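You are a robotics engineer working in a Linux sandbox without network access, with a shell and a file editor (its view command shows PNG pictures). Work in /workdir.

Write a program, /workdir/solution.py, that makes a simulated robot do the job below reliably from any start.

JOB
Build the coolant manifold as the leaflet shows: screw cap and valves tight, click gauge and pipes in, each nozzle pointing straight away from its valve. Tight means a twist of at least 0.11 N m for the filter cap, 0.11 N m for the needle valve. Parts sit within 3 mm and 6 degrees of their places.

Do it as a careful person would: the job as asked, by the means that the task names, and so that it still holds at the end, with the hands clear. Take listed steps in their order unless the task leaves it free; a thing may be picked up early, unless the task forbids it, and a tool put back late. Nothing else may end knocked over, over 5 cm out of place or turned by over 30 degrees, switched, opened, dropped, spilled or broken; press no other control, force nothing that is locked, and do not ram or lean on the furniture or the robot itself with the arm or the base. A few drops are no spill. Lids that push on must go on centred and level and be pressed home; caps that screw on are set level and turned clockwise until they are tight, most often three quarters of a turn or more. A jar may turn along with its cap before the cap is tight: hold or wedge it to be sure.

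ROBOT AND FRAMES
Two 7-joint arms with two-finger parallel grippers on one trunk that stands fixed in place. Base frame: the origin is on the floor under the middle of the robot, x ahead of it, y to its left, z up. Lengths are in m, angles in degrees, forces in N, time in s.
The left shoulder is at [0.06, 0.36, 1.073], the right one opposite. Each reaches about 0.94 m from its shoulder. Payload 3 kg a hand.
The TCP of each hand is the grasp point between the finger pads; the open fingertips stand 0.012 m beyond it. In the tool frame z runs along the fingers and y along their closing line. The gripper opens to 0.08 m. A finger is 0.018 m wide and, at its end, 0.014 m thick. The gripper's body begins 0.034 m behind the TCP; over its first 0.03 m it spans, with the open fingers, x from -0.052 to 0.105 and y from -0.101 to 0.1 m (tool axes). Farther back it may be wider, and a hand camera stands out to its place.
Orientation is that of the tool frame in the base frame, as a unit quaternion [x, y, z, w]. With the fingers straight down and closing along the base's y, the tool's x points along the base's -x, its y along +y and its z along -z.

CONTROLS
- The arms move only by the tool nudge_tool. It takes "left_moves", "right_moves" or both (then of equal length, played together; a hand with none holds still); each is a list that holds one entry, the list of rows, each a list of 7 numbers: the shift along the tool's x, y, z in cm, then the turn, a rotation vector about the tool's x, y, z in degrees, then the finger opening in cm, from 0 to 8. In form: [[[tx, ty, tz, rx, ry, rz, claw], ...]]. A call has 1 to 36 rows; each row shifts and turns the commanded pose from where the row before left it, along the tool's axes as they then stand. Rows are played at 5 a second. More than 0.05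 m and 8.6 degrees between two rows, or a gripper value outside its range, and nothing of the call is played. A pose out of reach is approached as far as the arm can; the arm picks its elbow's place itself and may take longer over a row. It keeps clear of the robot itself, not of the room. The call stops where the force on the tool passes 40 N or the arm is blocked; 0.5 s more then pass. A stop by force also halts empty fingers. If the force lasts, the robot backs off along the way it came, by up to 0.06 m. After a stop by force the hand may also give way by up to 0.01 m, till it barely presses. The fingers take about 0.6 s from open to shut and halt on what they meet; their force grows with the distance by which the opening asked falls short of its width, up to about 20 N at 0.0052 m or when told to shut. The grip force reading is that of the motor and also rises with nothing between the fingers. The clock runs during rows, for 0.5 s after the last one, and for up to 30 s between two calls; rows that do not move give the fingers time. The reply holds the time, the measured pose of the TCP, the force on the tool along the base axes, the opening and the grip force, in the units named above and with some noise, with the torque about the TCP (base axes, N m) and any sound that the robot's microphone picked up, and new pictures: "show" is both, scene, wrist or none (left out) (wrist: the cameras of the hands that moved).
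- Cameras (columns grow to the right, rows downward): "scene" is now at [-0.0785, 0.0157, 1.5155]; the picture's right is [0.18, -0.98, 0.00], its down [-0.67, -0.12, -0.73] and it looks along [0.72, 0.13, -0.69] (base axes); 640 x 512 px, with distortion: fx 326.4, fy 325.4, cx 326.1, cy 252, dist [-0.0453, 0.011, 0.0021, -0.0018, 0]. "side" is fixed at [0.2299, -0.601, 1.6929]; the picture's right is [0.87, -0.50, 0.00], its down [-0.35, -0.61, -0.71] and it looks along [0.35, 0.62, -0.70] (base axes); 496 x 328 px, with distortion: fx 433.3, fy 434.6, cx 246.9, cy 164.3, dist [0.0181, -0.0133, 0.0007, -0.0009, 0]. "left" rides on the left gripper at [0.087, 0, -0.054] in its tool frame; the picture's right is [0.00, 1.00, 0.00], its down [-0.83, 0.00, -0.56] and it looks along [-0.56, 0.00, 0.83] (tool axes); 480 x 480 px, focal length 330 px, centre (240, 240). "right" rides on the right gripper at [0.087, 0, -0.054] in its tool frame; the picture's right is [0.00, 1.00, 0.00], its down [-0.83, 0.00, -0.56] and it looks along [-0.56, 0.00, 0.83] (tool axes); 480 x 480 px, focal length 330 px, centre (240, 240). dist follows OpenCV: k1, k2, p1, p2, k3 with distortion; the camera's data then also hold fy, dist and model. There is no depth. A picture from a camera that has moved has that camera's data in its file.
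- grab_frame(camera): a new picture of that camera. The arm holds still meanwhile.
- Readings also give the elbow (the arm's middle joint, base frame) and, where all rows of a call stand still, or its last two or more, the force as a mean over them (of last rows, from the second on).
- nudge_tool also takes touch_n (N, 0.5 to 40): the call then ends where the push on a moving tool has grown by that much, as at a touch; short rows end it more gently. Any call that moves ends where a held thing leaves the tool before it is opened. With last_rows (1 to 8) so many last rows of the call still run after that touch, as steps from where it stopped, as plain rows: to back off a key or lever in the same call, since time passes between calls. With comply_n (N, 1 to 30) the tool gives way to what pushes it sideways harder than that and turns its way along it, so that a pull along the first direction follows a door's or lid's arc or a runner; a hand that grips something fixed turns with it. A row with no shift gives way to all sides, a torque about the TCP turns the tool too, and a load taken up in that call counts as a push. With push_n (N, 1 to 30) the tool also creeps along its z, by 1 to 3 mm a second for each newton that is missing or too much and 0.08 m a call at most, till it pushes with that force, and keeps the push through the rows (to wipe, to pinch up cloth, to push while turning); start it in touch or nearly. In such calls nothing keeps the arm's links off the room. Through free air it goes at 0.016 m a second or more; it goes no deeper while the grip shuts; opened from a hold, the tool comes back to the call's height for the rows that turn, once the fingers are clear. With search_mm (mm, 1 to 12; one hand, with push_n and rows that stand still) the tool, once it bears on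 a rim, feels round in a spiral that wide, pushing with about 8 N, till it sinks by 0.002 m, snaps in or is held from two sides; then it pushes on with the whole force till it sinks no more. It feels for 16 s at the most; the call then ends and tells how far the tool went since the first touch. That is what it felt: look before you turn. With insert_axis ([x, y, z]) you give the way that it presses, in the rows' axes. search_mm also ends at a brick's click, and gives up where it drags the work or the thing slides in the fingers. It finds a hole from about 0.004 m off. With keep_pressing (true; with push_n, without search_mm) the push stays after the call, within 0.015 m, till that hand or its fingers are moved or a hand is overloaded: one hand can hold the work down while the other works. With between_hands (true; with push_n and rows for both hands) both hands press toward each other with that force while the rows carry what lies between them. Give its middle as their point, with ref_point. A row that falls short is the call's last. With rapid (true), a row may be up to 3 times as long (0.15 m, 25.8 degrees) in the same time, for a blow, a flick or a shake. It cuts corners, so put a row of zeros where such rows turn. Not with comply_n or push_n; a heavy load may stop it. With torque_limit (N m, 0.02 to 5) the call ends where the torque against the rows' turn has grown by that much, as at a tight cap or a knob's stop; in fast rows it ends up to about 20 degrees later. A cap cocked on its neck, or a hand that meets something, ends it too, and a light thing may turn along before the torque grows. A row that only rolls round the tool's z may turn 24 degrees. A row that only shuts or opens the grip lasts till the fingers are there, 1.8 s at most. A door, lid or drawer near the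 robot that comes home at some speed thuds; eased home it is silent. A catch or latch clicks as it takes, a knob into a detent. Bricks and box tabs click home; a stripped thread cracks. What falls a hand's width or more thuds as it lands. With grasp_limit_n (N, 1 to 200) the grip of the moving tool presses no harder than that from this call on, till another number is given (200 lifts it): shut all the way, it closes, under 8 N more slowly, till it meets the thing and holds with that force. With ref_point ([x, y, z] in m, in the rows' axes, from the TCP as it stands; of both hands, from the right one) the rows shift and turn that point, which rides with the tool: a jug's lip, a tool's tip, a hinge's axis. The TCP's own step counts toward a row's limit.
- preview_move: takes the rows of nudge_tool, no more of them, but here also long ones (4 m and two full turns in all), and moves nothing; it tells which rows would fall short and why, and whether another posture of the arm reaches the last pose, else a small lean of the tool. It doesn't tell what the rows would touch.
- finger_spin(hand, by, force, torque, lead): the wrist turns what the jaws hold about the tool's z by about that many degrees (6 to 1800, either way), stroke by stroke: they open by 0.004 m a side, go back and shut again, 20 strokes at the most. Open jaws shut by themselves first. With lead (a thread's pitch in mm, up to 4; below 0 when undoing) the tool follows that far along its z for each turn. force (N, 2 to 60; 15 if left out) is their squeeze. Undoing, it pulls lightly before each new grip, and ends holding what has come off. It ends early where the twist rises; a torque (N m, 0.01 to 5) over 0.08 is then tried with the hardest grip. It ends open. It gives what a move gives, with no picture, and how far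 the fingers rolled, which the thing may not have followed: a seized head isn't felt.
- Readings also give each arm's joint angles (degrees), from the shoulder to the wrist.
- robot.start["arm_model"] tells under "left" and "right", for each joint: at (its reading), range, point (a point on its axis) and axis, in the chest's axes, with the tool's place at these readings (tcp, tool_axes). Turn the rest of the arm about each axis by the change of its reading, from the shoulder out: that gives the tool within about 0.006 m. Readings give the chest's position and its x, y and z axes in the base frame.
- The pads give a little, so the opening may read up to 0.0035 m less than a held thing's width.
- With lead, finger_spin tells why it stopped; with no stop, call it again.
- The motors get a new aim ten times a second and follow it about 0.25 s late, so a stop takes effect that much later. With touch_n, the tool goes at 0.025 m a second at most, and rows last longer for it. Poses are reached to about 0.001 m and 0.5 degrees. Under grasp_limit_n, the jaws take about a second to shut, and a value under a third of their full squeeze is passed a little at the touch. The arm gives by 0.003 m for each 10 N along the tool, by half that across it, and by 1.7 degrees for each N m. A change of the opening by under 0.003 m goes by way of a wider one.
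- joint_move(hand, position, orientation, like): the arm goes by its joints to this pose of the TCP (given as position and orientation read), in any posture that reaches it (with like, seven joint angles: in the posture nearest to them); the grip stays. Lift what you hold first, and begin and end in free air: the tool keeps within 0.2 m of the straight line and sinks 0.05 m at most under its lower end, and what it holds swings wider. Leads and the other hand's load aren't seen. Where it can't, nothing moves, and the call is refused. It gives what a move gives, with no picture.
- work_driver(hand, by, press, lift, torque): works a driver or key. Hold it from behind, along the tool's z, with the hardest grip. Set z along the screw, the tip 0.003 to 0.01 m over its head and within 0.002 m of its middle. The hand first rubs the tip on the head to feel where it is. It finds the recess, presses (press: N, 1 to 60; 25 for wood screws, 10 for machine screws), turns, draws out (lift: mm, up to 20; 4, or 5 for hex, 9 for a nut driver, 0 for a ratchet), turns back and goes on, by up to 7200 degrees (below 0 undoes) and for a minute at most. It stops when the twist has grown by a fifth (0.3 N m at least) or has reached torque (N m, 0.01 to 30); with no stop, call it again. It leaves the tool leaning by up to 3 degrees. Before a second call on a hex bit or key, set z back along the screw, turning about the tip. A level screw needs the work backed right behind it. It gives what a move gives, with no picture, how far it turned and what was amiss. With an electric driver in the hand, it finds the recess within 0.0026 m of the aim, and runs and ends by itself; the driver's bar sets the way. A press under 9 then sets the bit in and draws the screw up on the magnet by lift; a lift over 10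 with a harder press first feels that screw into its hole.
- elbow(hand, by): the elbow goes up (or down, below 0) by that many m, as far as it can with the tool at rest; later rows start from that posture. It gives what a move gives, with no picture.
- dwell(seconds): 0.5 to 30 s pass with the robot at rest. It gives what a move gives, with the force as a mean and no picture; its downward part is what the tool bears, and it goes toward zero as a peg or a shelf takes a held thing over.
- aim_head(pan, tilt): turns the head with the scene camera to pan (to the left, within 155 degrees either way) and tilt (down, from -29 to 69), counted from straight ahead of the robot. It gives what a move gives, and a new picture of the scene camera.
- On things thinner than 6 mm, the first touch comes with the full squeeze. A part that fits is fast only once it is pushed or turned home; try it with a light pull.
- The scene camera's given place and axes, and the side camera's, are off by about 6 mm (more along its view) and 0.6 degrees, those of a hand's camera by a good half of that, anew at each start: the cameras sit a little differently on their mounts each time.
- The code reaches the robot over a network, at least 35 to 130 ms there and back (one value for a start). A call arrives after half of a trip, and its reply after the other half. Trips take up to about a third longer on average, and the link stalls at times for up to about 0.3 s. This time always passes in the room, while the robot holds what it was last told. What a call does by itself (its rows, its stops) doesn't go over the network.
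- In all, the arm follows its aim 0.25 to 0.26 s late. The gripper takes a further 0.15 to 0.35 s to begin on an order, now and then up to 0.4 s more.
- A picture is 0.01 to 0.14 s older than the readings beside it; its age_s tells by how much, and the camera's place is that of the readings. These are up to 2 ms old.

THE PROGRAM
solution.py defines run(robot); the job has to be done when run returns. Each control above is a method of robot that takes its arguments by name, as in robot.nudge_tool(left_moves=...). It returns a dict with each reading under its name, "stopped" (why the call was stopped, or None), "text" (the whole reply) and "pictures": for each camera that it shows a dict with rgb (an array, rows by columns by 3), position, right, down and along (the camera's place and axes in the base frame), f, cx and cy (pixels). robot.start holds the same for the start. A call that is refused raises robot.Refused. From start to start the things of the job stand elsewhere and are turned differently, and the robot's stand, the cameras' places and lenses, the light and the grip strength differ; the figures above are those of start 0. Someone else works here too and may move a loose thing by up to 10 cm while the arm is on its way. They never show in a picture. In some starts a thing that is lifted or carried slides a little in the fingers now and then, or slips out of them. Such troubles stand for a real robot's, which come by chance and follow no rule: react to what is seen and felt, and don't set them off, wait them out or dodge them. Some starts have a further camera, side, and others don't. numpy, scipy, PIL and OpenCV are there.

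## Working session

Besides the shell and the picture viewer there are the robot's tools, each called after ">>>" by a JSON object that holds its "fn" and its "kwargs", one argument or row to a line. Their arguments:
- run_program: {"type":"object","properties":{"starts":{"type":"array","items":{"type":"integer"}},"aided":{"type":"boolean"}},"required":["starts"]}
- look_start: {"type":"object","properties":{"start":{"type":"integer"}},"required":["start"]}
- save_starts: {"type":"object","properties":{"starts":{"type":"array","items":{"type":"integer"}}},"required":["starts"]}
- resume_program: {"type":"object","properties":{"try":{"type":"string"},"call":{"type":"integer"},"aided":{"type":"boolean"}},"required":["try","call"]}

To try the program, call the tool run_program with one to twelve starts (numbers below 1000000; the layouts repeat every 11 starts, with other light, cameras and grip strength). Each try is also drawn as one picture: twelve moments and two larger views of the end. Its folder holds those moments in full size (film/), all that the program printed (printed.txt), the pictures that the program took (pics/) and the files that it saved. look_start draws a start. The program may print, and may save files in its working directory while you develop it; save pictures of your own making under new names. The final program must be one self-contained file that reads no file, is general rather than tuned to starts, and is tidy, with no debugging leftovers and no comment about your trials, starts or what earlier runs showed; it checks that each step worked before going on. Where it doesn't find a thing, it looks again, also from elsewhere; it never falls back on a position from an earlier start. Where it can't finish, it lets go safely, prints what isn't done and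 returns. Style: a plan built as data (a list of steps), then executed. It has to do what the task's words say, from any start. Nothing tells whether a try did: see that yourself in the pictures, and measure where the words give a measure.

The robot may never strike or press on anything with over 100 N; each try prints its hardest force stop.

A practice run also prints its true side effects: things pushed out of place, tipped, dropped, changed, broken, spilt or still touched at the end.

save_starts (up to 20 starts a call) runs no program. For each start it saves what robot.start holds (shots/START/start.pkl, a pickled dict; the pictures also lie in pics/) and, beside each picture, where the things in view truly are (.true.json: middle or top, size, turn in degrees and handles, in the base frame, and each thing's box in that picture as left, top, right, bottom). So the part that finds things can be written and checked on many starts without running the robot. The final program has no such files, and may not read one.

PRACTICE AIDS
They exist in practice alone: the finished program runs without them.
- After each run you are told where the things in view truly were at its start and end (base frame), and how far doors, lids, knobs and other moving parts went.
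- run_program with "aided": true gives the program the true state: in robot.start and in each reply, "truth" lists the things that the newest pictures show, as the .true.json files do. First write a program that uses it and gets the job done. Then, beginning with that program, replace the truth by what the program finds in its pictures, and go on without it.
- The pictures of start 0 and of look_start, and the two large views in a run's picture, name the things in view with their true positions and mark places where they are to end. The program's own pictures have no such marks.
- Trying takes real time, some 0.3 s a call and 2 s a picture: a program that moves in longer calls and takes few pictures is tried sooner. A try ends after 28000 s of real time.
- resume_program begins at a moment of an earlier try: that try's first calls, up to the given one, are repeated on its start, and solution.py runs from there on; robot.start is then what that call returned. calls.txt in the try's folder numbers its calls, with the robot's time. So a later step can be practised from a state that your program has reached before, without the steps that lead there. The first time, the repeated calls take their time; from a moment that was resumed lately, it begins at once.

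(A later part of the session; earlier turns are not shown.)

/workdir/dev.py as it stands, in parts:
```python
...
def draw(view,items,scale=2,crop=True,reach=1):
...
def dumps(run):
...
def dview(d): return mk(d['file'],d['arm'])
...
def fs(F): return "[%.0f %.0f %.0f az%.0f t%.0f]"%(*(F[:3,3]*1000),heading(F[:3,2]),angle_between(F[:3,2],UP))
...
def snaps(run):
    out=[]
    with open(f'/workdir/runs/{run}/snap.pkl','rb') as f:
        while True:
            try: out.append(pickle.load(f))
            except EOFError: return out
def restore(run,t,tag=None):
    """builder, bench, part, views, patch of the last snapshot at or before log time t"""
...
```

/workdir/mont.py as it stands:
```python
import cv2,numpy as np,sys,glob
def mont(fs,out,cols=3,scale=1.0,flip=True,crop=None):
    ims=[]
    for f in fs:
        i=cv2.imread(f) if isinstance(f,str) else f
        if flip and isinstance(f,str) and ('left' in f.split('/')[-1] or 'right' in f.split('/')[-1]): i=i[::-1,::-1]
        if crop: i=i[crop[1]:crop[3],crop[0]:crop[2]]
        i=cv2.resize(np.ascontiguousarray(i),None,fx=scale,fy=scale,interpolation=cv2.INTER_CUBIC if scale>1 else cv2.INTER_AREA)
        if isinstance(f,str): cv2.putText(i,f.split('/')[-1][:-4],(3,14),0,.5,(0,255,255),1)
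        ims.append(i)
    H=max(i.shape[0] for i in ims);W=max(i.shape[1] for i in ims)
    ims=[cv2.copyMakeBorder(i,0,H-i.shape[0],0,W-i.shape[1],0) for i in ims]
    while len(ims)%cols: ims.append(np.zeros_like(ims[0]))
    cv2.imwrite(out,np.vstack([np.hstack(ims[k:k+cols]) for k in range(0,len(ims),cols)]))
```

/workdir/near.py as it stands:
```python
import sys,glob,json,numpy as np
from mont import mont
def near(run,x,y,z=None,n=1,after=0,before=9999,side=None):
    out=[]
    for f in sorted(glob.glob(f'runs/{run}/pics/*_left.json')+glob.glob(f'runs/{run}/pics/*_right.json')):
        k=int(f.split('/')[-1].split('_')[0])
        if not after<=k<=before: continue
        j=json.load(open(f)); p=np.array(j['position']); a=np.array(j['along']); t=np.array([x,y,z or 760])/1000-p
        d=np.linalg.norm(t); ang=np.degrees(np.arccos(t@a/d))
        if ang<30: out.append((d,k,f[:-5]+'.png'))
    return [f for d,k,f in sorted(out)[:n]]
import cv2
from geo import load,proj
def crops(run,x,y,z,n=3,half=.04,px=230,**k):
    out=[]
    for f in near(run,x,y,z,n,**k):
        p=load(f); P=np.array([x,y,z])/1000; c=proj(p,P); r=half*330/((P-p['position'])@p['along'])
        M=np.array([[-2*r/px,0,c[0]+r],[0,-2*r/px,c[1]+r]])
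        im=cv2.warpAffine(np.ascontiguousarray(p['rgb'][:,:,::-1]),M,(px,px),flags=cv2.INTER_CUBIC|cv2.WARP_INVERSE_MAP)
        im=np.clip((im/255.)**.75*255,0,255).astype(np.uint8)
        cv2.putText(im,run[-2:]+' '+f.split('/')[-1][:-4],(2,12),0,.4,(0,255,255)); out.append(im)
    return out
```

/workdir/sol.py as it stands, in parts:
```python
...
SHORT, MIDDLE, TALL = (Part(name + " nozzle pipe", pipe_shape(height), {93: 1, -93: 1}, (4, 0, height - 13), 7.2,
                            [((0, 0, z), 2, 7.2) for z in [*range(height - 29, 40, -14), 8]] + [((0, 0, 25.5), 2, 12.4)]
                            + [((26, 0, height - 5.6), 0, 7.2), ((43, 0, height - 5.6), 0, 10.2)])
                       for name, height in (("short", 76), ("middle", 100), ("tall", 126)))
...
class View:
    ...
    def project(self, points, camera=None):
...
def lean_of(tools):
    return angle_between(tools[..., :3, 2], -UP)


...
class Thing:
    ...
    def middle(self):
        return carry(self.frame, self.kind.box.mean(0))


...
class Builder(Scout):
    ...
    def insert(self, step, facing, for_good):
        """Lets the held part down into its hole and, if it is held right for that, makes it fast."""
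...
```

>>> {"fn": "run_program", "kwargs": {
  "starts": [140,141,142,143,144,145,146,147,149,150,154,155]
}}

```text
start 140: the program ran to its end; ended at 940 s after 434 calls; force stops 0; side effects: none; picture: runs/028_start140/film.png
truly, at the start (base frame, m): manifold block middle [0.735, 0.112, 0.759], turned -99.0 degrees; gauze strainer middle [0.58, 0.16, 0.764], turned -31.0 degrees; filter cap middle [0.631, -0.125, 0.756], turned 101.0 degrees; pressure gauge middle [0.813, 0.533, 0.766], turned -103.0 degrees; needle valve middle [0.609, 0.224, 0.758], turned -111.0 degrees; short nozzle pipe middle [0.783, -0.192, 0.784], turned 41.0 degrees; needle valve middle [0.83, 0.175, 0.758], turned 66.0 degrees; middle nozzle pipe middle [0.755, -0.227, 0.797], turned 67.0 degrees; needle valve middle [0.627, 0.491, 0.758], turned -131.0 degrees; tall nozzle pipe middle [0.82, -0.146, 0.809], turned 52.0 degrees; pipe holder middle [0.767, -0.174, 0.753], turned -128.0 degrees; valve holder middle [0.715, 0.41, 0.75], turned -90.0 degrees
truly, at the end (base frame, m): manifold block middle [0.75, 0.024, 0.759], turned 165.0 degrees; gauze strainer middle [0.58, 0.16, 0.764], turned -31.0 degrees; filter cap middle [0.631, -0.125, 0.756], turned 101.0 degrees; pressure gauge middle [0.813, 0.533, 0.766], turned -103.0 degrees; needle valve middle [0.609, 0.224, 0.758], turned -111.0 degrees; short nozzle pipe middle [0.743, 0.069, 0.788], turned 165.0 degrees; needle valve middle [0.83, 0.175, 0.758], turned 66.0 degrees; middle nozzle pipe middle [0.755, -0.227, 0.797], turned 67.0 degrees; needle valve middle [0.627, 0.491, 0.758], turned -131.0 degrees; tall nozzle pipe middle [0.82, -0.147, 0.809], turned 52.0 degrees
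  setback: practice drop
  setback: the fingers closed to 0.0 mm instead of 10.2
  setback: the short nozzle pipe doesn't go into its hole
  setback: the left arm stopped: stopped in row 9 (left hand): the held thing left the tool
  setback: the short nozzle pipe doesn't go into its hole
  setback: the short nozzle pipe doesn't go into its hole
OK

start 141: the program ran to its end; ended at 862 s after 486 calls; force stops 0; side effects: none; picture: runs/028_start141/film.png
truly, at the start (base frame, m): manifold block middle [0.717, 0.013, 0.759], turned 178.0 degrees; gauze strainer middle [0.679, -0.078, 0.764], turned -94.0 degrees; filter cap middle [0.82, 0.153, 0.756], turned -38.0 degrees; pressure gauge middle [0.644, 0.23, 0.766], turned 140.0 degrees; needle valve middle [0.849, 0.494, 0.758], turned 127.0 degrees; short nozzle pipe middle [0.793, -0.151, 0.784], turned 57.0 degrees; needle valve middle [0.579, 0.173, 0.758], turned 75.0 degrees; middle nozzle pipe middle [0.775, -0.192, 0.797], turned 82.0 degrees; needle valve middle [0.665, 0.131, 0.758], turned 7.0 degrees; tall nozzle pipe middle [0.817, -0.097, 0.809], turned 67.0 degrees; valve holder middle [0.715, 0.41, 0.75], turned -90.0 degrees
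truly, at the end (base frame, m): manifold block middle [0.717, 0.013, 0.759], turned 178.0 degrees; gauze strainer middle [0.679, -0.078, 0.764], turned -94.0 degrees; filter cap middle [0.82, 0.153, 0.756], turned -38.0 degrees; pressure gauge middle [0.644, 0.23, 0.766], turned 140.0 degrees; needle valve middle [0.849, 0.494, 0.758], turned 127.0 degrees; short nozzle pipe middle [0.7, 0.054, 0.788], turned 178.0 degrees; needle valve middle [0.579, 0.173, 0.758], turned 75.0 degrees; middle nozzle pipe middle [0.775, -0.192, 0.797], turned 82.0 degrees; needle valve middle [0.665, 0.131, 0.758], turned 7.0 degrees; tall nozzle pipe middle [0.817, -0.097, 0.809], turned 67.0 degrees
  setback: practice drop
  setback: the right arm stopped: stopped in row 16 (right hand): the held thing left the tool
  setback: the right arm stopped: stopped in row 16 (right hand): the held thing left the tool
  setback: the short nozzle pipe doesn't go into its hole
OK

start 142: the program ran to its end; ended at 587 s after 333 calls; force stops 0; side effects: none; picture: runs/028_start142/film.png
truly, at the start (base frame, m): manifold block middle [0.81, 0.129, 0.759], turned 89.0 degrees; gauze strainer middle [0.697, 0.1, 0.764], turned 64.0 degrees; filter cap middle [0.746, -0.274, 0.756], turned -28.0 degrees; pressure gauge middle [0.646, 0.173, 0.766], turned 17.0 degrees; needle valve middle [0.591, 0.402, 0.758], turned -16.0 degrees; short nozzle pipe middle [0.781, -0.143, 0.784], turned 87.0 degrees; needle valve middle [0.788, 0.563, 0.749], turned -37.0 degrees; middle nozzle pipe middle [0.787, -0.187, 0.797], turned 112.0 degrees; needle valve middle [0.679, 0.306, 0.749], turned 128.0 degrees; tall nozzle pipe middle [0.775, -0.084, 0.809], turned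 97.0 degrees; pipe holder middle [0.757, -0.142, 0.753], turned -83.0 degrees; valve holder middle [0.742, 0.431, 0.75], turned -120.0 degrees
truly, at the end (base frame, m): manifold block middle [0.621, -0.092, 0.759], turned 90.0 degrees; gauze strainer middle [0.697, 0.1, 0.764], turned 64.0 degrees; filter cap middle [0.746, -0.274, 0.756], turned -28.0 degrees; pressure gauge middle [0.646, 0.173, 0.766], turned 17.0 degrees; needle valve middle [0.591, 0.402, 0.758], turned -16.0 degrees; short nozzle pipe middle [0.662, -0.074, 0.788], turned 89.0 degrees; needle valve middle [0.788, 0.563, 0.749], turned -37.0 degrees; middle nozzle pipe middle [0.787, -0.186, 0.796], turned 112.0 degrees; needle valve middle [0.679, 0.306, 0.749], turned 128.0 degrees; tall nozzle pipe middle [0.775, -0.084, 0.809], turned 97.0 degrees
  setback: practice drop
  setback: practice drop
  setback: practice drop
  setback: the right arm stopped: stopped in row 2 (right hand): the held thing left the tool
OK

start 143: the program ran to its end; ended at 818 s after 306 calls; force stops 0; side effects: none; picture: runs/028_start143/film.png
truly, at the start (base frame, m): manifold block middle [0.812, 0.051, 0.759], turned -175.0 degrees; gauze strainer middle [0.706, 0.13, 0.764], turned -93.0 degrees; filter cap middle [0.628, -0.117, 0.756], turned -142.0 degrees; pressure gauge middle [0.867, 0.368, 0.766], turned 159.0 degrees; needle valve middle [0.606, 0.369, 0.758], turned -80.0 degrees; short nozzle pipe middle [0.834, -0.161, 0.784], turned 91.0 degrees; needle valve middle [0.744, 0.214, 0.758], turned -138.0 degrees; middle nozzle pipe middle [0.842, -0.205, 0.797], turned 116.0 degrees; needle valve middle [0.664, 0.128, 0.758], turned -8.0 degrees; tall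 nozzle pipe middle [0.824, -0.103, 0.809], turned 101.0 degrees; valve holder middle [0.715, 0.41, 0.75], turned -90.0 degrees; pipe holder middle [0.81, -0.161, 0.753], turned -79.0 degrees
truly, at the end (base frame, m): manifold block middle [0.748, 0.028, 0.759], turned -180.0 degrees; gauze strainer middle [0.706, 0.13, 0.764], turned -93.0 degrees; filter cap middle [0.628, -0.117, 0.756], turned -142.0 degrees; pressure gauge middle [0.867, 0.368, 0.766], turned 159.0 degrees; needle valve middle [0.606, 0.369, 0.758], turned -80.0 degrees; short nozzle pipe middle [0.848, -0.154, 0.759], turned 101.0 degrees; needle valve middle [0.744, 0.214, 0.758], turned -138.0 degrees; middle nozzle pipe middle [0.842, -0.205, 0.797], turned 116.0 degrees; needle valve middle [0.664, 0.128, 0.758], turned -8.0 degrees; tall nozzle pipe middle [0.824, -0.103, 0.809], turned 101.0 degrees
  setback: practice drop
  setback: there was no way to take the short nozzle pipe
  setback: there was no way to take the short nozzle pipe
  setback: there was no way to take the short nozzle pipe
  setback: there was no way to take the short nozzle pipe
  setback: there was no way to take the short nozzle pipe
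  setback: there was no way to take the short nozzle pipe
  setback: there was no way to take the short nozzle pipe
  setback: there was no way to take the short nozzle pipe
  setback: there was no way to take the short nozzle pipe
  setback: there was no way to take the short nozzle pipe
  setback: there was no way to take the short nozzle pipe
  setback: there was no way to take the short nozzle pipe
  setback: there was no way to take the short nozzle pipe
  setback: there was no way to take the short nozzle pipe
FAILED

start 144: the program ran to its end; ended at 1162 s after 572 calls; force stops 0; side effects: none; picture: runs/028_start144/film.png
truly, at the start (base frame, m): manifold block middle [0.714, 0.155, 0.759], turned 162.0 degrees; gauze strainer middle [0.703, -0.018, 0.764], turned 169.0 degrees; filter cap middle [0.666, -0.261, 0.756], turned 76.0 degrees; pressure gauge middle [0.677, 0.57, 0.766], turned 41.0 degrees; needle valve middle [0.592, 0.494, 0.758], turned -171.0 degrees; short nozzle pipe middle [0.895, -0.091, 0.784], turned 60.0 degrees; needle valve middle [0.622, 0.323, 0.758], turned -34.0 degrees; middle nozzle pipe middle [0.88, -0.133, 0.797], turned 85.0 degrees; needle valve middle [0.737, 0.554, 0.758], turned -68.0 degrees; tall nozzle pipe middle [0.917, -0.036, 0.809], turned 70.0 degrees; valve holder middle [0.715, 0.41, 0.75], turned -90.0 degrees
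truly, at the end (base frame, m): manifold block middle [0.714, 0.155, 0.759], turned 162.0 degrees; gauze strainer middle [0.703, -0.018, 0.764], turned 169.0 degrees; filter cap middle [0.666, -0.261, 0.756], turned 76.0 degrees; pressure gauge middle [0.677, 0.57, 0.766], turned 41.0 degrees; needle valve middle [0.592, 0.494, 0.758], turned -171.0 degrees; short nozzle pipe middle [0.709, 0.2, 0.788], turned 163.0 degrees; needle valve middle [0.622, 0.323, 0.758], turned -34.0 degrees; middle nozzle pipe middle [0.88, -0.133, 0.797], turned 85.0 degrees; needle valve middle [0.737, 0.554, 0.758], turned -68.0 degrees; tall nozzle pipe middle [0.917, -0.036, 0.809], turned 70.0 degrees
  setback: practice drop
  setback: the short nozzle pipe doesn't go into its hole
  setback: the short nozzle pipe doesn't go into its hole
  setback: the short nozzle pipe doesn't go into its hole
  setback: the short nozzle pipe doesn't go into its hole
  setback: the short nozzle pipe doesn't go into its hole
  setback: the short nozzle pipe doesn't go into its hole
  setback: the short nozzle pipe doesn't go into its hole
  setback: the short nozzle pipe doesn't go into its hole
  setback: the short nozzle pipe doesn't go into its hole
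  setback: the short nozzle pipe doesn't go into its hole
  setback: the short nozzle pipe doesn't go into its hole
  setback: the short nozzle pipe doesn't go into its hole
  setback: the short nozzle pipe doesn't go into its hole
OK

start 145: the program ran to its end; ended at 442 s after 214 calls; force stops 0; side effects: none; picture: runs/028_start145/film.png
truly, at the start (base frame, m): manifold block middle [0.832, 0.109, 0.759], turned 176.0 degrees; gauze strainer middle [0.623, 0.033, 0.764], turned -80.0 degrees; filter cap middle [0.653, -0.202, 0.756], turned -8.0 degrees; pressure gauge middle [0.69, 0.196, 0.766], turned -127.0 degrees; needle valve middle [0.624, 0.511, 0.758], turned 42.0 degrees; short nozzle pipe middle [0.844, -0.049, 0.784], turned 116.0 degrees; needle valve middle [0.743, 0.271, 0.758], turned 70.0 degrees; middle nozzle pipe middle [0.871, -0.085, 0.797], turned 142.0 degrees; needle valve middle [0.653, 0.455, 0.758], turned 44.0 degrees; tall nozzle pipe middle [0.81, -0.001, 0.809], turned 126.0 degrees; valve holder middle [0.715, 0.41, 0.75], turned -90.0 degrees
truly, at the end (base frame, m): manifold block middle [0.719, -0.133, 0.759], turned 135.0 degrees; gauze strainer middle [0.623, 0.033, 0.764], turned -80.0 degrees; filter cap middle [0.653, -0.202, 0.756], turned -8.0 degrees; pressure gauge middle [0.69, 0.196, 0.766], turned -127.0 degrees; needle valve middle [0.624, 0.511, 0.758], turned 42.0 degrees; short nozzle pipe middle [0.735, -0.092, 0.788], turned 133.0 degrees; needle valve middle [0.743, 0.271, 0.758], turned 70.0 degrees; middle nozzle pipe middle [0.871, -0.084, 0.796], turned 141.0 degrees; needle valve middle [0.653, 0.455, 0.758], turned 44.0 degrees; tall nozzle pipe middle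 [0.81, 0.0, 0.809], turned 126.0 degrees
  setback: practice drop
  setback: practice drop
  setback: the right arm stopped: stopped in row 8 (right hand): the held thing left the tool
  setback: practice drop
OK

start 146: the program ran to its end; ended at 675 s after 331 calls; force stops 0; side effects: none; picture: runs/028_start146/film.png
truly, at the start (base frame, m): manifold block middle [0.8, 0.18, 0.759], turned 31.0 degrees; gauze strainer middle [0.607, -0.288, 0.764], turned 23.0 degrees; filter cap middle [0.677, -0.052, 0.756], turned -157.0 degrees; pressure gauge middle [0.741, 0.487, 0.754], turned 16.0 degrees; needle valve middle [0.618, 0.167, 0.758], turned 151.0 degrees; short nozzle pipe middle [0.824, -0.15, 0.784], turned 60.0 degrees; needle valve middle [0.721, 0.015, 0.758], turned -173.0 degrees; middle nozzle pipe middle [0.809, -0.192, 0.797], turned 85.0 degrees; needle valve middle [0.838, 0.422, 0.758], turned -77.0 degrees; tall nozzle pipe middle [0.845, -0.094, 0.809], turned 70.0 degrees; valve holder middle [0.669, 0.435, 0.75], turned -105.0 degrees
truly, at the end (base frame, m): manifold block middle [0.74, 0.102, 0.759], turned -166.0 degrees; gauze strainer middle [0.607, -0.288, 0.764], turned 23.0 degrees; filter cap middle [0.677, -0.052, 0.756], turned -157.0 degrees; pressure gauge middle [0.741, 0.487, 0.754], turned 16.0 degrees; needle valve middle [0.618, 0.167, 0.758], turned 151.0 degrees; short nozzle pipe middle [0.712, 0.138, 0.788], turned -166.0 degrees; needle valve middle [0.721, 0.015, 0.758], turned -173.0 degrees; middle nozzle pipe middle [0.803, -0.198, 0.761], turned -1.0 degrees; needle valve middle [0.838, 0.422, 0.758], turned -77.0 degrees; tall nozzle pipe middle [0.844, -0.098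, 0.809], turned 69.0 degrees
  setback: practice drop
  setback: there was no way to take the short nozzle pipe
  setback: the right arm stopped: stopped in row 10 (right hand): the arm was blocked
  setback: there was no way to take the short nozzle pipe
  setback: the right arm stopped: stopped in row 12 (right hand): the arm was blocked (forearm on something outside)
  setback: the right arm stopped: stopped in row 3 (right hand): the arm was blocked (forearm on something outside)
OK

start 147: the program ran to its end; ended at 579 s after 281 calls; force stops 0; side effects: none; picture: runs/028_start147/film.png
truly, at the start (base frame, m): manifold block middle [0.728, 0.068, 0.759], turned 4.0 degrees; gauze strainer middle [0.648, -0.119, 0.764], turned 104.0 degrees; filter cap middle [0.607, -0.24, 0.756], turned -135.0 degrees; pressure gauge middle [0.606, 0.436, 0.766], turned 54.0 degrees; needle valve middle [0.848, 0.313, 0.758], turned -81.0 degrees; short nozzle pipe middle [0.834, -0.178, 0.784], turned 56.0 degrees; needle valve middle [0.773, 0.142, 0.758], turned 139.0 degrees; middle nozzle pipe middle [0.816, -0.219, 0.797], turned 81.0 degrees; needle valve middle [0.789, 0.276, 0.758], turned 162.0 degrees; tall nozzle pipe middle [0.859, -0.124, 0.809], turned 66.0 degrees; valve holder middle [0.715, 0.41, 0.75], turned -90.0 degrees; pipe holder middle [0.814, -0.164, 0.753], turned -114.0 degrees
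truly, at the end (base frame, m): manifold block middle [0.64, 0.065, 0.759], turned 89.0 degrees; gauze strainer middle [0.648, -0.119, 0.764], turned 104.0 degrees; filter cap middle [0.607, -0.24, 0.756], turned -135.0 degrees; pressure gauge middle [0.606, 0.436, 0.766], turned 54.0 degrees; needle valve middle [0.848, 0.313, 0.758], turned -81.0 degrees; short nozzle pipe middle [0.682, 0.082, 0.788], turned 89.0 degrees; needle valve middle [0.773, 0.142, 0.758], turned 139.0 degrees; middle nozzle pipe middle [0.816, -0.218, 0.796], turned 81.0 degrees; needle valve middle [0.789, 0.276, 0.758], turned 162.0 degrees; tall nozzle pipe middle [0.859, -0.124, 0.809], turned 66.0 degrees
  setback: practice drop
  setback: practice drop
OK

start 149: the program ran to its end; ended at 841 s after 356 calls; force stops 0; side effects: none; picture: runs/028_start149/film.png
truly, at the start (base frame, m): manifold block middle [0.819, 0.23, 0.759], turned -3.0 degrees; gauze strainer middle [0.8, 0.111, 0.764], turned -111.0 degrees; filter cap middle [0.676, -0.212, 0.756], turned -61.0 degrees; pressure gauge middle [0.8, 0.636, 0.766], turned 129.0 degrees; needle valve middle [0.594, 0.381, 0.758], turned -175.0 degrees; short nozzle pipe middle [0.897, -0.022, 0.784], turned 93.0 degrees; needle valve middle [0.626, 0.076, 0.758], turned 5.0 degrees; middle nozzle pipe middle [0.908, -0.065, 0.797], turned 118.0 degrees; needle valve middle [0.647, 0.349, 0.758], turned -8.0 degrees; tall nozzle pipe middle [0.885, 0.036, 0.809], turned 103.0 degrees; valve holder middle [0.715, 0.46, 0.75], turned -90.0 degrees
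truly, at the end (base frame, m): manifold block middle [0.705, 0.127, 0.759], turned 105.0 degrees; gauze strainer middle [0.8, 0.111, 0.764], turned -111.0 degrees; filter cap middle [0.676, -0.212, 0.756], turned -61.0 degrees; pressure gauge middle [0.8, 0.636, 0.766], turned 129.0 degrees; needle valve middle [0.594, 0.381, 0.758], turned -175.0 degrees; short nozzle pipe middle [0.906, -0.006, 0.761], turned 162.0 degrees; needle valve middle [0.626, 0.076, 0.758], turned 5.0 degrees; middle nozzle pipe middle [0.908, -0.065, 0.796], turned 118.0 degrees; needle valve middle [0.647, 0.349, 0.758], turned -8.0 degrees; tall nozzle pipe middle [0.885, 0.036, 0.809], turned 103.0 degrees
  setback: practice drop
  setback: practice drop
  setback: there was no way to take the short nozzle pipe
  setback: there was no way to take the short nozzle pipe
  setback: there was no way to take the short nozzle pipe
  setback: there was no way to take the short nozzle pipe
  setback: there was no way to take the short nozzle pipe
  setback: there was no way to take the short nozzle pipe
  setback: there was no way to take the short nozzle pipe
  setback: there was no way to take the short nozzle pipe
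  setback: there was no way to take the short nozzle pipe
  setback: there was no way to take the short nozzle pipe
  setback: there was no way to take the short nozzle pipe
  setback: there was no way to take the short nozzle pipe
  setback: there was no way to take the short nozzle pipe
FAILED

start 150: the program ran to its end; ended at 551 s after 239 calls; force stops 0; side effects: none; picture: runs/028_start150/film.png
truly, at the start (base frame, m): manifold block middle [0.893, 0.127, 0.759], turned 103.0 degrees; gauze strainer middle [0.641, 0.205, 0.764], turned -109.0 degrees; filter cap middle [0.721, 0.075, 0.756], turned -150.0 degrees; pressure gauge middle [0.757, 0.554, 0.766], turned 15.0 degrees; needle valve middle [0.655, 0.36, 0.758], turned -93.0 degrees; short nozzle pipe middle [0.798, -0.194, 0.784], turned 43.0 degrees; needle valve middle [0.741, 0.252, 0.758], turned 143.0 degrees; middle nozzle pipe middle [0.772, -0.23, 0.797], turned 68.0 degrees; needle valve middle [0.622, 0.003, 0.758], turned -89.0 degrees; tall nozzle pipe middle [0.835, -0.147, 0.809], turned 53.0 degrees; valve holder middle [0.765, 0.41, 0.75], turned -90.0 degrees; pipe holder middle [0.782, -0.177, 0.753], turned -127.0 degrees
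truly, at the end (base frame, m): manifold block middle [0.673, -0.098, 0.759], turned 74.0 degrees; gauze strainer middle [0.641, 0.205, 0.764], turned -109.0 degrees; filter cap middle [0.721, 0.075, 0.756], turned -150.0 degrees; pressure gauge middle [0.757, 0.554, 0.766], turned 15.0 degrees; needle valve middle [0.655, 0.36, 0.758], turned -93.0 degrees; short nozzle pipe middle [0.718, -0.091, 0.788], turned 75.0 degrees; needle valve middle [0.741, 0.252, 0.758], turned 143.0 degrees; middle nozzle pipe middle [0.772, -0.23, 0.796], turned 68.0 degrees; needle valve middle [0.622, 0.003, 0.758], turned -89.0 degrees; tall nozzle pipe middle [0.835, -0.148, 0.809], turned 53.0 degrees
  setback: practice drop
OK

start 154: the program ran to its end; ended at 1057 s after 516 calls; force stops 0; side effects: none; picture: runs/028_start154/film.png
truly, at the start (base frame, m): manifold block middle [0.812, 0.05, 0.759], turned -175.0 degrees; gauze strainer middle [0.706, 0.13, 0.764], turned -93.0 degrees; filter cap middle [0.628, -0.117, 0.756], turned -142.0 degrees; pressure gauge middle [0.867, 0.367, 0.766], turned 159.0 degrees; needle valve middle [0.606, 0.369, 0.758], turned -80.0 degrees; short nozzle pipe middle [0.834, -0.161, 0.784], turned 90.0 degrees; needle valve middle [0.745, 0.214, 0.758], turned -138.0 degrees; middle nozzle pipe middle [0.842, -0.205, 0.797], turned 116.0 degrees; needle valve middle [0.664, 0.127, 0.758], turned -8.0 degrees; tall nozzle pipe middle [0.824, -0.103, 0.809], turned 101.0 degrees; pipe holder middle [0.81, -0.161, 0.753], turned -79.0 degrees; valve holder middle [0.715, 0.41, 0.75], turned -90.0 degrees
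truly, at the end (base frame, m): manifold block middle [0.739, 0.038, 0.759], turned -150.0 degrees; gauze strainer middle [0.706, 0.13, 0.764], turned -93.0 degrees; filter cap middle [0.628, -0.117, 0.756], turned -142.0 degrees; pressure gauge middle [0.867, 0.367, 0.766], turned 159.0 degrees; needle valve middle [0.606, 0.369, 0.758], turned -80.0 degrees; short nozzle pipe middle [0.703, 0.064, 0.788], turned -151.0 degrees; needle valve middle [0.745, 0.214, 0.758], turned -138.0 degrees; middle nozzle pipe middle [0.832, -0.171, 0.797], turned 131.0 degrees; needle valve middle [0.664, 0.127, 0.758], turned -8.0 degrees; tall nozzle pipe middle [0.822, -0.08, 0.809], turned 86.0 degrees
  setback: practice drop
  setback: practice drop
  setback: practice drop
  setback: the fingers closed to 16.4 mm instead of 12.4
  setback: the fingers closed to 0.0 mm instead of 7.2
  setback: there was no way to take the short nozzle pipe
  setback: there was no way to take the short nozzle pipe
  setback: the short nozzle pipe doesn't go into its hole
OK

start 155: the program ran to its end; ended at 615 s after 293 calls; force stops 0; side effects: none; picture: runs/028_start155/film.png
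truly, at the start (base frame, m): manifold block middle [0.714, 0.155, 0.759], turned 162.0 degrees; gauze strainer middle [0.703, -0.018, 0.764], turned 169.0 degrees; filter cap middle [0.666, -0.261, 0.756], turned 77.0 degrees; pressure gauge middle [0.677, 0.57, 0.766], turned 41.0 degrees; needle valve middle [0.592, 0.494, 0.758], turned -171.0 degrees; short nozzle pipe middle [0.896, -0.091, 0.784], turned 60.0 degrees; needle valve middle [0.622, 0.323, 0.758], turned -34.0 degrees; middle nozzle pipe middle [0.88, -0.132, 0.797], turned 85.0 degrees; needle valve middle [0.737, 0.554, 0.758], turned -68.0 degrees; tall nozzle pipe middle [0.917, -0.035, 0.809], turned 70.0 degrees; valve holder middle [0.715, 0.41, 0.75], turned -90.0 degrees
truly, at the end (base frame, m): manifold block middle [0.714, 0.155, 0.759], turned 162.0 degrees; gauze strainer middle [0.728, -0.008, 0.751], turned 111.0 degrees; filter cap middle [0.666, -0.261, 0.756], turned 77.0 degrees; pressure gauge middle [0.677, 0.57, 0.766], turned 41.0 degrees; needle valve middle [0.592, 0.494, 0.758], turned -171.0 degrees; short nozzle pipe middle [0.709, 0.2, 0.788], turned 163.0 degrees; needle valve middle [0.622, 0.323, 0.758], turned -34.0 degrees; middle nozzle pipe middle [0.721, -0.058, 0.749], turned -118.0 degrees; needle valve middle [0.737, 0.554, 0.758], turned -68.0 degrees; tall nozzle pipe middle [0.915, -0.036, 0.809], turned 67.0 degrees
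  setback: practice drop
  setback: practice drop
OK
```

```bash
cd /workdir; cp final_solution.py solution.py; for s in 143 149 146 155 154; do echo "== $s"; python ev.py 028_start$s DROPPED 24; done; echo == 144; python ev.py 028_start144 DROPPED 60
```

```text
== 143
169:DROP short 2 25 [797 -160 793 y11 t0] | short 0.52 [805 -162 767 y5 t69] | short 0.53 [805 -162 767 y14 t70] | 253:!there was no way to take short | short 0.53 [804 -162 767 y10 t70] | 332:!there was no way to take short | short 0.54 [805 -162 767 y13 t70] | 389:!there was no way to take short | short 0.54 [805 -162 767 y11 t70] | 473:!there was no way to take short | short 0.54 [805 -162 767 y12 t70] | 540:!there was no way to take short | short 0.54 [805 -162 767 y11 t70] | 586:!there was no way to take short | short 0.54 [805 -162 767 y13 t70] | 629:!there was no way to take short | short 0.55 [805 -162 767 y13 t70] | 668:!there was no way to take short | short 0.55 [804 -162 767 y11 t70] | 709:!there was no way to take short | short 0.53 [805 -162 767 y10 t70] | 754:!there was no way to take short | short 0.51 [805 -162 767 y11 t70] | 799:!there was no way to take short
== 149
186:DROP short 1 22 [876 -21 794 y15 t0] | short 0.70 [874 -22 745 y25 t0] | 228:grasp 3.01 right 44 S | 243:DROP short 3 22 [847 -21 794 y25 t0] | short 0.56 [874 -34 775 y-22 t91] | short 0.59 [874 -34 775 y-22 t92] | 337:!there was no way to take short | short 0.58 [874 -34 775 y-22 t92] | 389:!there was no way to take short | short 0.57 [874 -34 775 y-22 t92] | 458:!there was no way to take short | short 0.58 [874 -34 775 y-22 t92] | 519:!there was no way to take short | short 0.58 [874 -34 775 y-22 t91] | 569:!there was no way to take short | short 0.59 [874 -34 775 y-22 t91] | 609:!there was no way to take short | short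 0.58 [874 -34 774 y-22 t91] | 649:!there was no way to take short | short 0.58 [874 -34 775 y-22 t92] | 683:!there was no way to take short | short 0.59 [874 -34 775 y-22 t91] | 720:!there was no way to take short | short 0.56 [874 -34 775 y-22 t91]
== 146
173:DROP short 3 28 [777 -137 792 y-17 t0] | short 0.54 [806 -192 797 y-7 t147] | 230:drag right [803 -193 812 y-149 t165] 0.04 [-0.05, -0.03, 0.0] | middle 0.07 [778 -192 745 y80 t0] lost | short 0.48 [805 -196 798 y-9 t150] | 286:!there was no way to take short | 316:grasp 20 right 67 w0.00 | 319:!right arm stopped: arm was blocked; commanded pose is now me | 346:drag right [797 -197 808 y-163 t138] 0.04 [-0.05, -0.01, 0.0] | middle 0.07 [778 -191 746 y80 t0] lost | short 0.45 [805 -195 798 y-8 t150] | 387:!there was no way to take short | 429:grasp 27 right 67 w0.00 | 431:!right arm stopped: arm was blocked (forearm on something out | 469:grasp 32 right 65 w0.00 | 473:!right arm stopped: arm was blocked (forearm on something out | 510:grasp 38 right 65 w0.00 | set down [650 -137 810 y125 t160] | middle 0.07 [804 -143 745 y72 t0] lost | short 0.58 [694 -103 749 y119 t93] | 605:grasp 3.69 left 49 w0.00 | in 17 h1 | check 0.52 | 648:grasp 1.5 left 0.42 S
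== 155
157:DROP short 1 25 [875 -79 792 y-18 t0] | short 0.58 [876 -78 746 y-10 t0] | 199:grasp 2.72 right 39 S | 219:DROP short 1 27 [878 -77 793 y-10 t0] | short 0.43 [887 -119 792 y-146 t138] | 368:drag right [885 -198 765 y-131 t150] 0 [-0.05, 0.01, 0.0] | short 0.42 [885 -121 795 y-151 t140] | 433:grasp 14 right 25 w0.01 | set down [659 -77 754 y126 t99] | middle 0.02 [851 -131 746 y71 t0] lost | short 0.56 [654 -72 749 y114 t93] | 539:grasp 3.82 left 48 w0.00 | in 16 h1 | check 0.56 | 599:grasp 0.14 left 5.18 S | in 8.97 snap h1 | check 0.57 | Done: click short pipe in
== 154
186:DROP short 2 21 [797 -160 793 y24 t0] | short 0.48 [810 -161 754 y25 t3] | 236:grasp 1.09 right 9.72 S | 250:DROP short 1 24 [811 -161 796 y37 t3] | short 0.53 [809 -161 756 y31 t6] | 313:grasp 1.05 right 9.77 S | 327:DROP short 2 23 [807 -159 819 y43 t6] | short 0.55 [808 -161 762 y41 t20] | 385:drag right [816 -150 805 y90 t180] 0.04 [-0.06, 0.0, 0.0] | short 0.51 [805 -158 774 y-25 t90] | 469:grasp 17 right 10 w0.01 | 475:!fingers closed to 16 mm instead of 12 | 518:grasp 14 right 44 w0.00 | 526:!fingers closed to 0.0 mm instead of 7.2 | short 0.12 [810 -158 778 y-135 t92] lost | short 0.44 [822 -108 796 y-83 t141] | carry 5.03 [726 30 759 y-150 t168] | short 0.48 [822 -107 795 y-83 t140] | 674:!there was no way to take short | short 0.48 [822 -108 796 y-83 t140] | 722:!there was no way to take short | 746:grasp 14 right 28 w0.00 | set down [726 -384 787 y-153 t128] | short 0.59 [746 -398 749 y-143 t93]
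== 144
156:DROP short 3 28 [848 -80 793 y-18 t0] | short 0.58 [851 -70 774 y38 t89] | 190:drag right [843 -73 789 y-166 t138] 0.04 [-0.05, -0.01, 0.0] | short 0.51 [853 -69 771 y33 t85] | 300:grasp 14 right 43 w0.01 | set down [667 -130 780 y-135 t91] | short 0.59 [673 -137 749 y-136 t93] | 399:grasp 4.82 left 31 w0.00 | set down [677 -99 754 y-105 t95] | short 0.61 [676 -97 749 y-104 t93] | 491:grasp 3.52 left 31 w0.00 | in 25 h1 | 519:!short doesn't go into its hole | in 25 h1 | 560:!short doesn't go into its hole | in 25 h1 | 585:!short doesn't go into its hole | in 25 h1 | 620:!short doesn't go into its hole | set down [675 -114 750 y-120 t93] | short 0.56 [670 -111 749 y-121 t93] | 679:grasp 3.44 left 31 w0.00 | in 25 h1 | 705:!short doesn't go into its hole | in 25 h2 | 732:!short doesn't go into its hole | in 26 h1 | 755:!short doesn't go into its hole | in 25 h1 | 780:!short doesn't go into its hole | set down [675 -114 750 y-121 t93] | short 0.56 [671 -112 749 y-120 t93] | 840:grasp 3.44 left 31 w0.00 | in 26 h2 | 877:!short doesn't go into its hole | in 25 h1 | 896:!short doesn't go into its hole | in 25 h2 | 937:!short doesn't go into its hole | in 25 h2 | 964:!short doesn't go into its hole | set down [675 -115 751 y-122 t95] | short 0.54 [671 -111 749 y-121 t93] | 1028:grasp 3.43 left 31 w0.00 | in 26 h1 | 1057:!short doesn't go into its hole | in 18 h3 | check 0.48 | 1109:grasp 7.88e-09 left 0.54 S | in 10 snap h1 | check 0.57 | Done: click short pipe in
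```

```bash
cd /workdir; python - <<'E'
from near import *
ims=crops('028_start143',848,-154,765,3,half=.075,px=300,after=40)+crops('028_start149',906,-6,765,3,half=.075,px=300,after=60)
cv2.imwrite('/tmp/a.png',np.vstack([np.hstack(ims[:3]),np.hstack(ims[3:])]))
E
```

```text
(no output)
```

View /tmp/a.png

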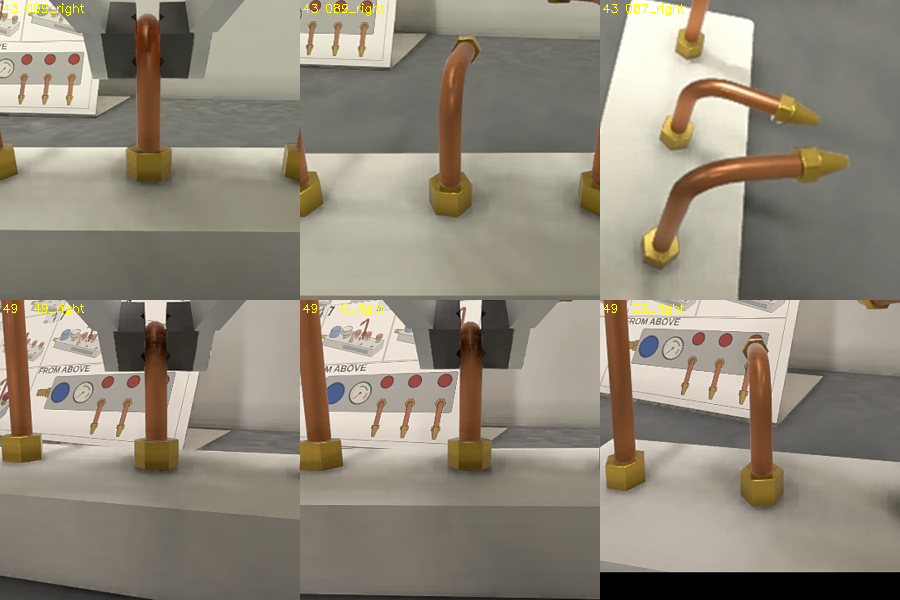

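```bash
cd /workdir; cat > /tmp/v.py <<'E'
import sys; sys.path.insert(0,'/workdir')
from dev import *
rows=[]
for a in sys.argv[1:]:
    run,t=a.split(':'); B,b,p,V,patch=restore(run,int(t),'find'); ims=[]
    for v in V[:3]:
        q=v.project(p.middle[None])[0].astype(int); im=np.pad(v.rgb[:,:,::-1],((100,100),(100,100),(0,0)))[q[1]+15:q[1]+185,q[0]+15:q[0]+185]; ims.append(cv2.resize(im,(255,255),interpolation=cv2.INTER_CUBIC)[::-1,::-1])
    im=np.ascontiguousarray(np.vstack(ims)); cv2.putText(im,a[9:],(3,14),0,.5,(0,255,255)); rows.append(im)
cv2.imwrite('/tmp/a.png',np.hstack(rows))
E
python /tmp/v.py 028_start143:388 028_start149:388 028_start146:285 028_start155:400 028_start154:673; grep -n "hop\|^ *[0-9]* in \|feel\|held" runs/028_start144/log.txt | awk -F: '{print $2}' | awk '$1>490 && $1<562' | cut -c1-120
```

```text
 494 feel None [0.1, -0.3, -0.3]
 496 feel stopped in row 5 (le [-0.3, 0.9, 0.5]
 510 held 0.708 0.572 [-2.2, -0.2, 0.1] 1.71
 512 feel None [-0.2, -0.4, -0.4]
 515 feel stopped in row 14 (l [0.2, -0.1, 0.2]
 515 hop (0, 0) 25.6 [0.1, -0.3] [0.0, 0.0]
 516 feel stopped in row 3 (le [-0.3, 0.5, 0.3]
 516 in 25.9 
 527 held 0.672 0.572 [-1.4, -0.1, 0.4] 0.798
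 536 held 0.725 0.572 [0.8, 0.0, -1.3] 0.999
 538 feel None [0.0, 0.5, -0.2]
 557 feel stopped in row 13 (l [-0.3, -0.3, 0.1]
 557 hop (0, 0) 25.9 [0.3, 0.1] [0.0, 0.0]
 558 feel stopped in row 3 (le [-0.8, 0.4, -0.2]
 558 in 25.9 Traceback (most recent call last):
  File "/tmp/v.py", line 7, in <module>
    q=v.project(p.middle[None])[0].astype(int); im=np.pad(v.rgb[:,:,::-1],((100,100),(100,100),(0,0)))[q[1]+15:q[1]+185,q[0]+15:q[0]+185]; ims.append(cv2.resize(im,(255,255),interpolation=cv2.INTER_CUBIC)[::-1,::-1])
                ^^^^^^^^
  File "/workdir/sol.py", line 1124, in middle
    return carry(self.frame, self.kind.box.mean(0))
  File "/workdir/sol.py", line 84, in carry
    return frame[..., :3, :3] @ points + frame[..., :3, 3]
           ~~~~~^^^^^^^^^^^^^
TypeError: 'NoneType' object is not subscriptable
```

View /tmp/a.png

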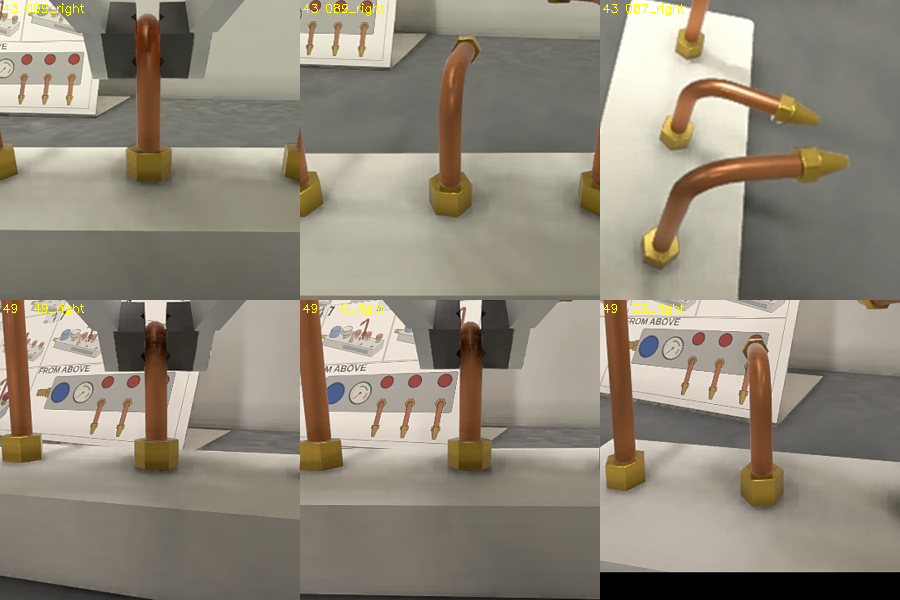

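```bash
cd /workdir; sed -i 's/v.project(p.middle\[None\])/v.project((patch.frame[:3,3]+.02*UP)[None])/' /tmp/v.py; for s in 143 149 146 155 154; do python - $s <<'E'
import sys; sys.path.insert(0,'/workdir')
from dev import *
print(sys.argv[1],[(d['t'],len(d['views'])) for d in snaps('028_start'+sys.argv[1]) if d['tag']=='find'][:10])
E
done; grep "hop\|^ *[0-9]* in \|held\|closed" runs/028_start144/log.txt | awk '($1>490 && $1<512) || ($1>835 && $1<880) || ($1>1028 && $1<1100)' | cut -c1-120
```

```text
143 [(184, 3), (237, 3), (318, 3), (379, 3), (454, 3), (528, 3), (574, 3), (618, 3), (658, 3), (699, 3)]
149 [(202, 3), (259, 3), (322, 3), (376, 3), (441, 3), (504, 3), (556, 3), (598, 3), (638, 3), (672, 3)]
146 [(187, 3), (260, 3), (374, 3), (561, 3)]
155 [(172, 3), (235, 3), (282, 6), (342, 6), (396, 3), (484, 3)]
154 [(201, 3), (267, 3), (342, 3), (416, 3), (565, 3), (629, 3), (664, 6), (711, 3), (800, 3)]
 498 closed 0.572 0.0065 44.5 [3.8, 0.8, 0.5] 2.36
 510 held 0.708 0.572 [-2.2, -0.2, 0.1] 1.71
 848 closed 0.589 0.0065 44.1 [4.7, 0.5, 0.0] 4.35
 856 held 0.715 0.589 [-1.2, 0.1, 1.6] 1.38
 863 hop (0, 0) 26.4 [-0.0, 0.6] [0.0, 0.0]
 865 held 0.685 0.589 [-0.0, -0.2, -0.4] 0.305
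 874 hop (0.7, 0) 26 [0.9, -0.2] [0.7, -0.0]
 875 in 26 
1037 closed 0.553 0.0064 43.6 [1.9, 0.3, -0.0] 4.75
1046 held 0.698 0.553 [-1.4, 0.1, -1.5] 0.834
1054 hop (0, 0) 25.7 [0.4, -1.0] [0.0, 0.0]
1055 in 26 
1063 held 0.713 0.553 [-0.5, -0.1, 0.1] 0.48
1069 held 0.717 0.553 [0.3, -0.0, -0.3] 0.366
1074 hop (0, 0) 26.1 [-0.1, 0.0] [0.0, 0.0]
1076 held 0.707 0.553 [0.1, 0.1, 0.3] 0.0818
1079 hop (0.7, 0) 26.5 [1.9, 0.2] [0.7, 0.0]
1081 held 0.707 0.553 [-0.0, -0.0, 0.0] 0.113
1089 hop (-0.7, 0) 25.3 [-1.2, 0.1] [-0.7, -0.0]
1091 in 18.4 
```

```bash
cd /workdir; python /tmp/v.py 028_start143:237 028_start149:322 028_start146:260 028_start155:396 028_start154:711; python - <<'E'
import sys; sys.path.insert(0,'/workdir')
from dev import *
D=[d for d in dumps('/workdir/runs/028_start144') if d['tag']=='held']
L=[d for d in D if (d['tool']@d['frame'])[2,3]<.775]
ims=[]
for d in L[-4:]:
    v=dview(d); F=v.tool@d['frame']; print(d['file'][-14:],fs(F),lean_of(v.tool))
    im=draw(v,[(SHORT.shape,F)],1,False); ims.append(cv2.resize(im,(400,400)))
cv2.imwrite('/tmp/b.png',np.hstack(ims[-3:]))
E
```

```text
s/499_left.png [613 206 769 az-26 t0] 67.23220137932445
s/522_left.png [612 206 769 az-108 t0] 67.14996383406421
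s/582_left.png [612 207 769 az4 t0] 66.95509775101235
s/586_left.png [613 206 769 az-111 t1] 67.3956434169715
```

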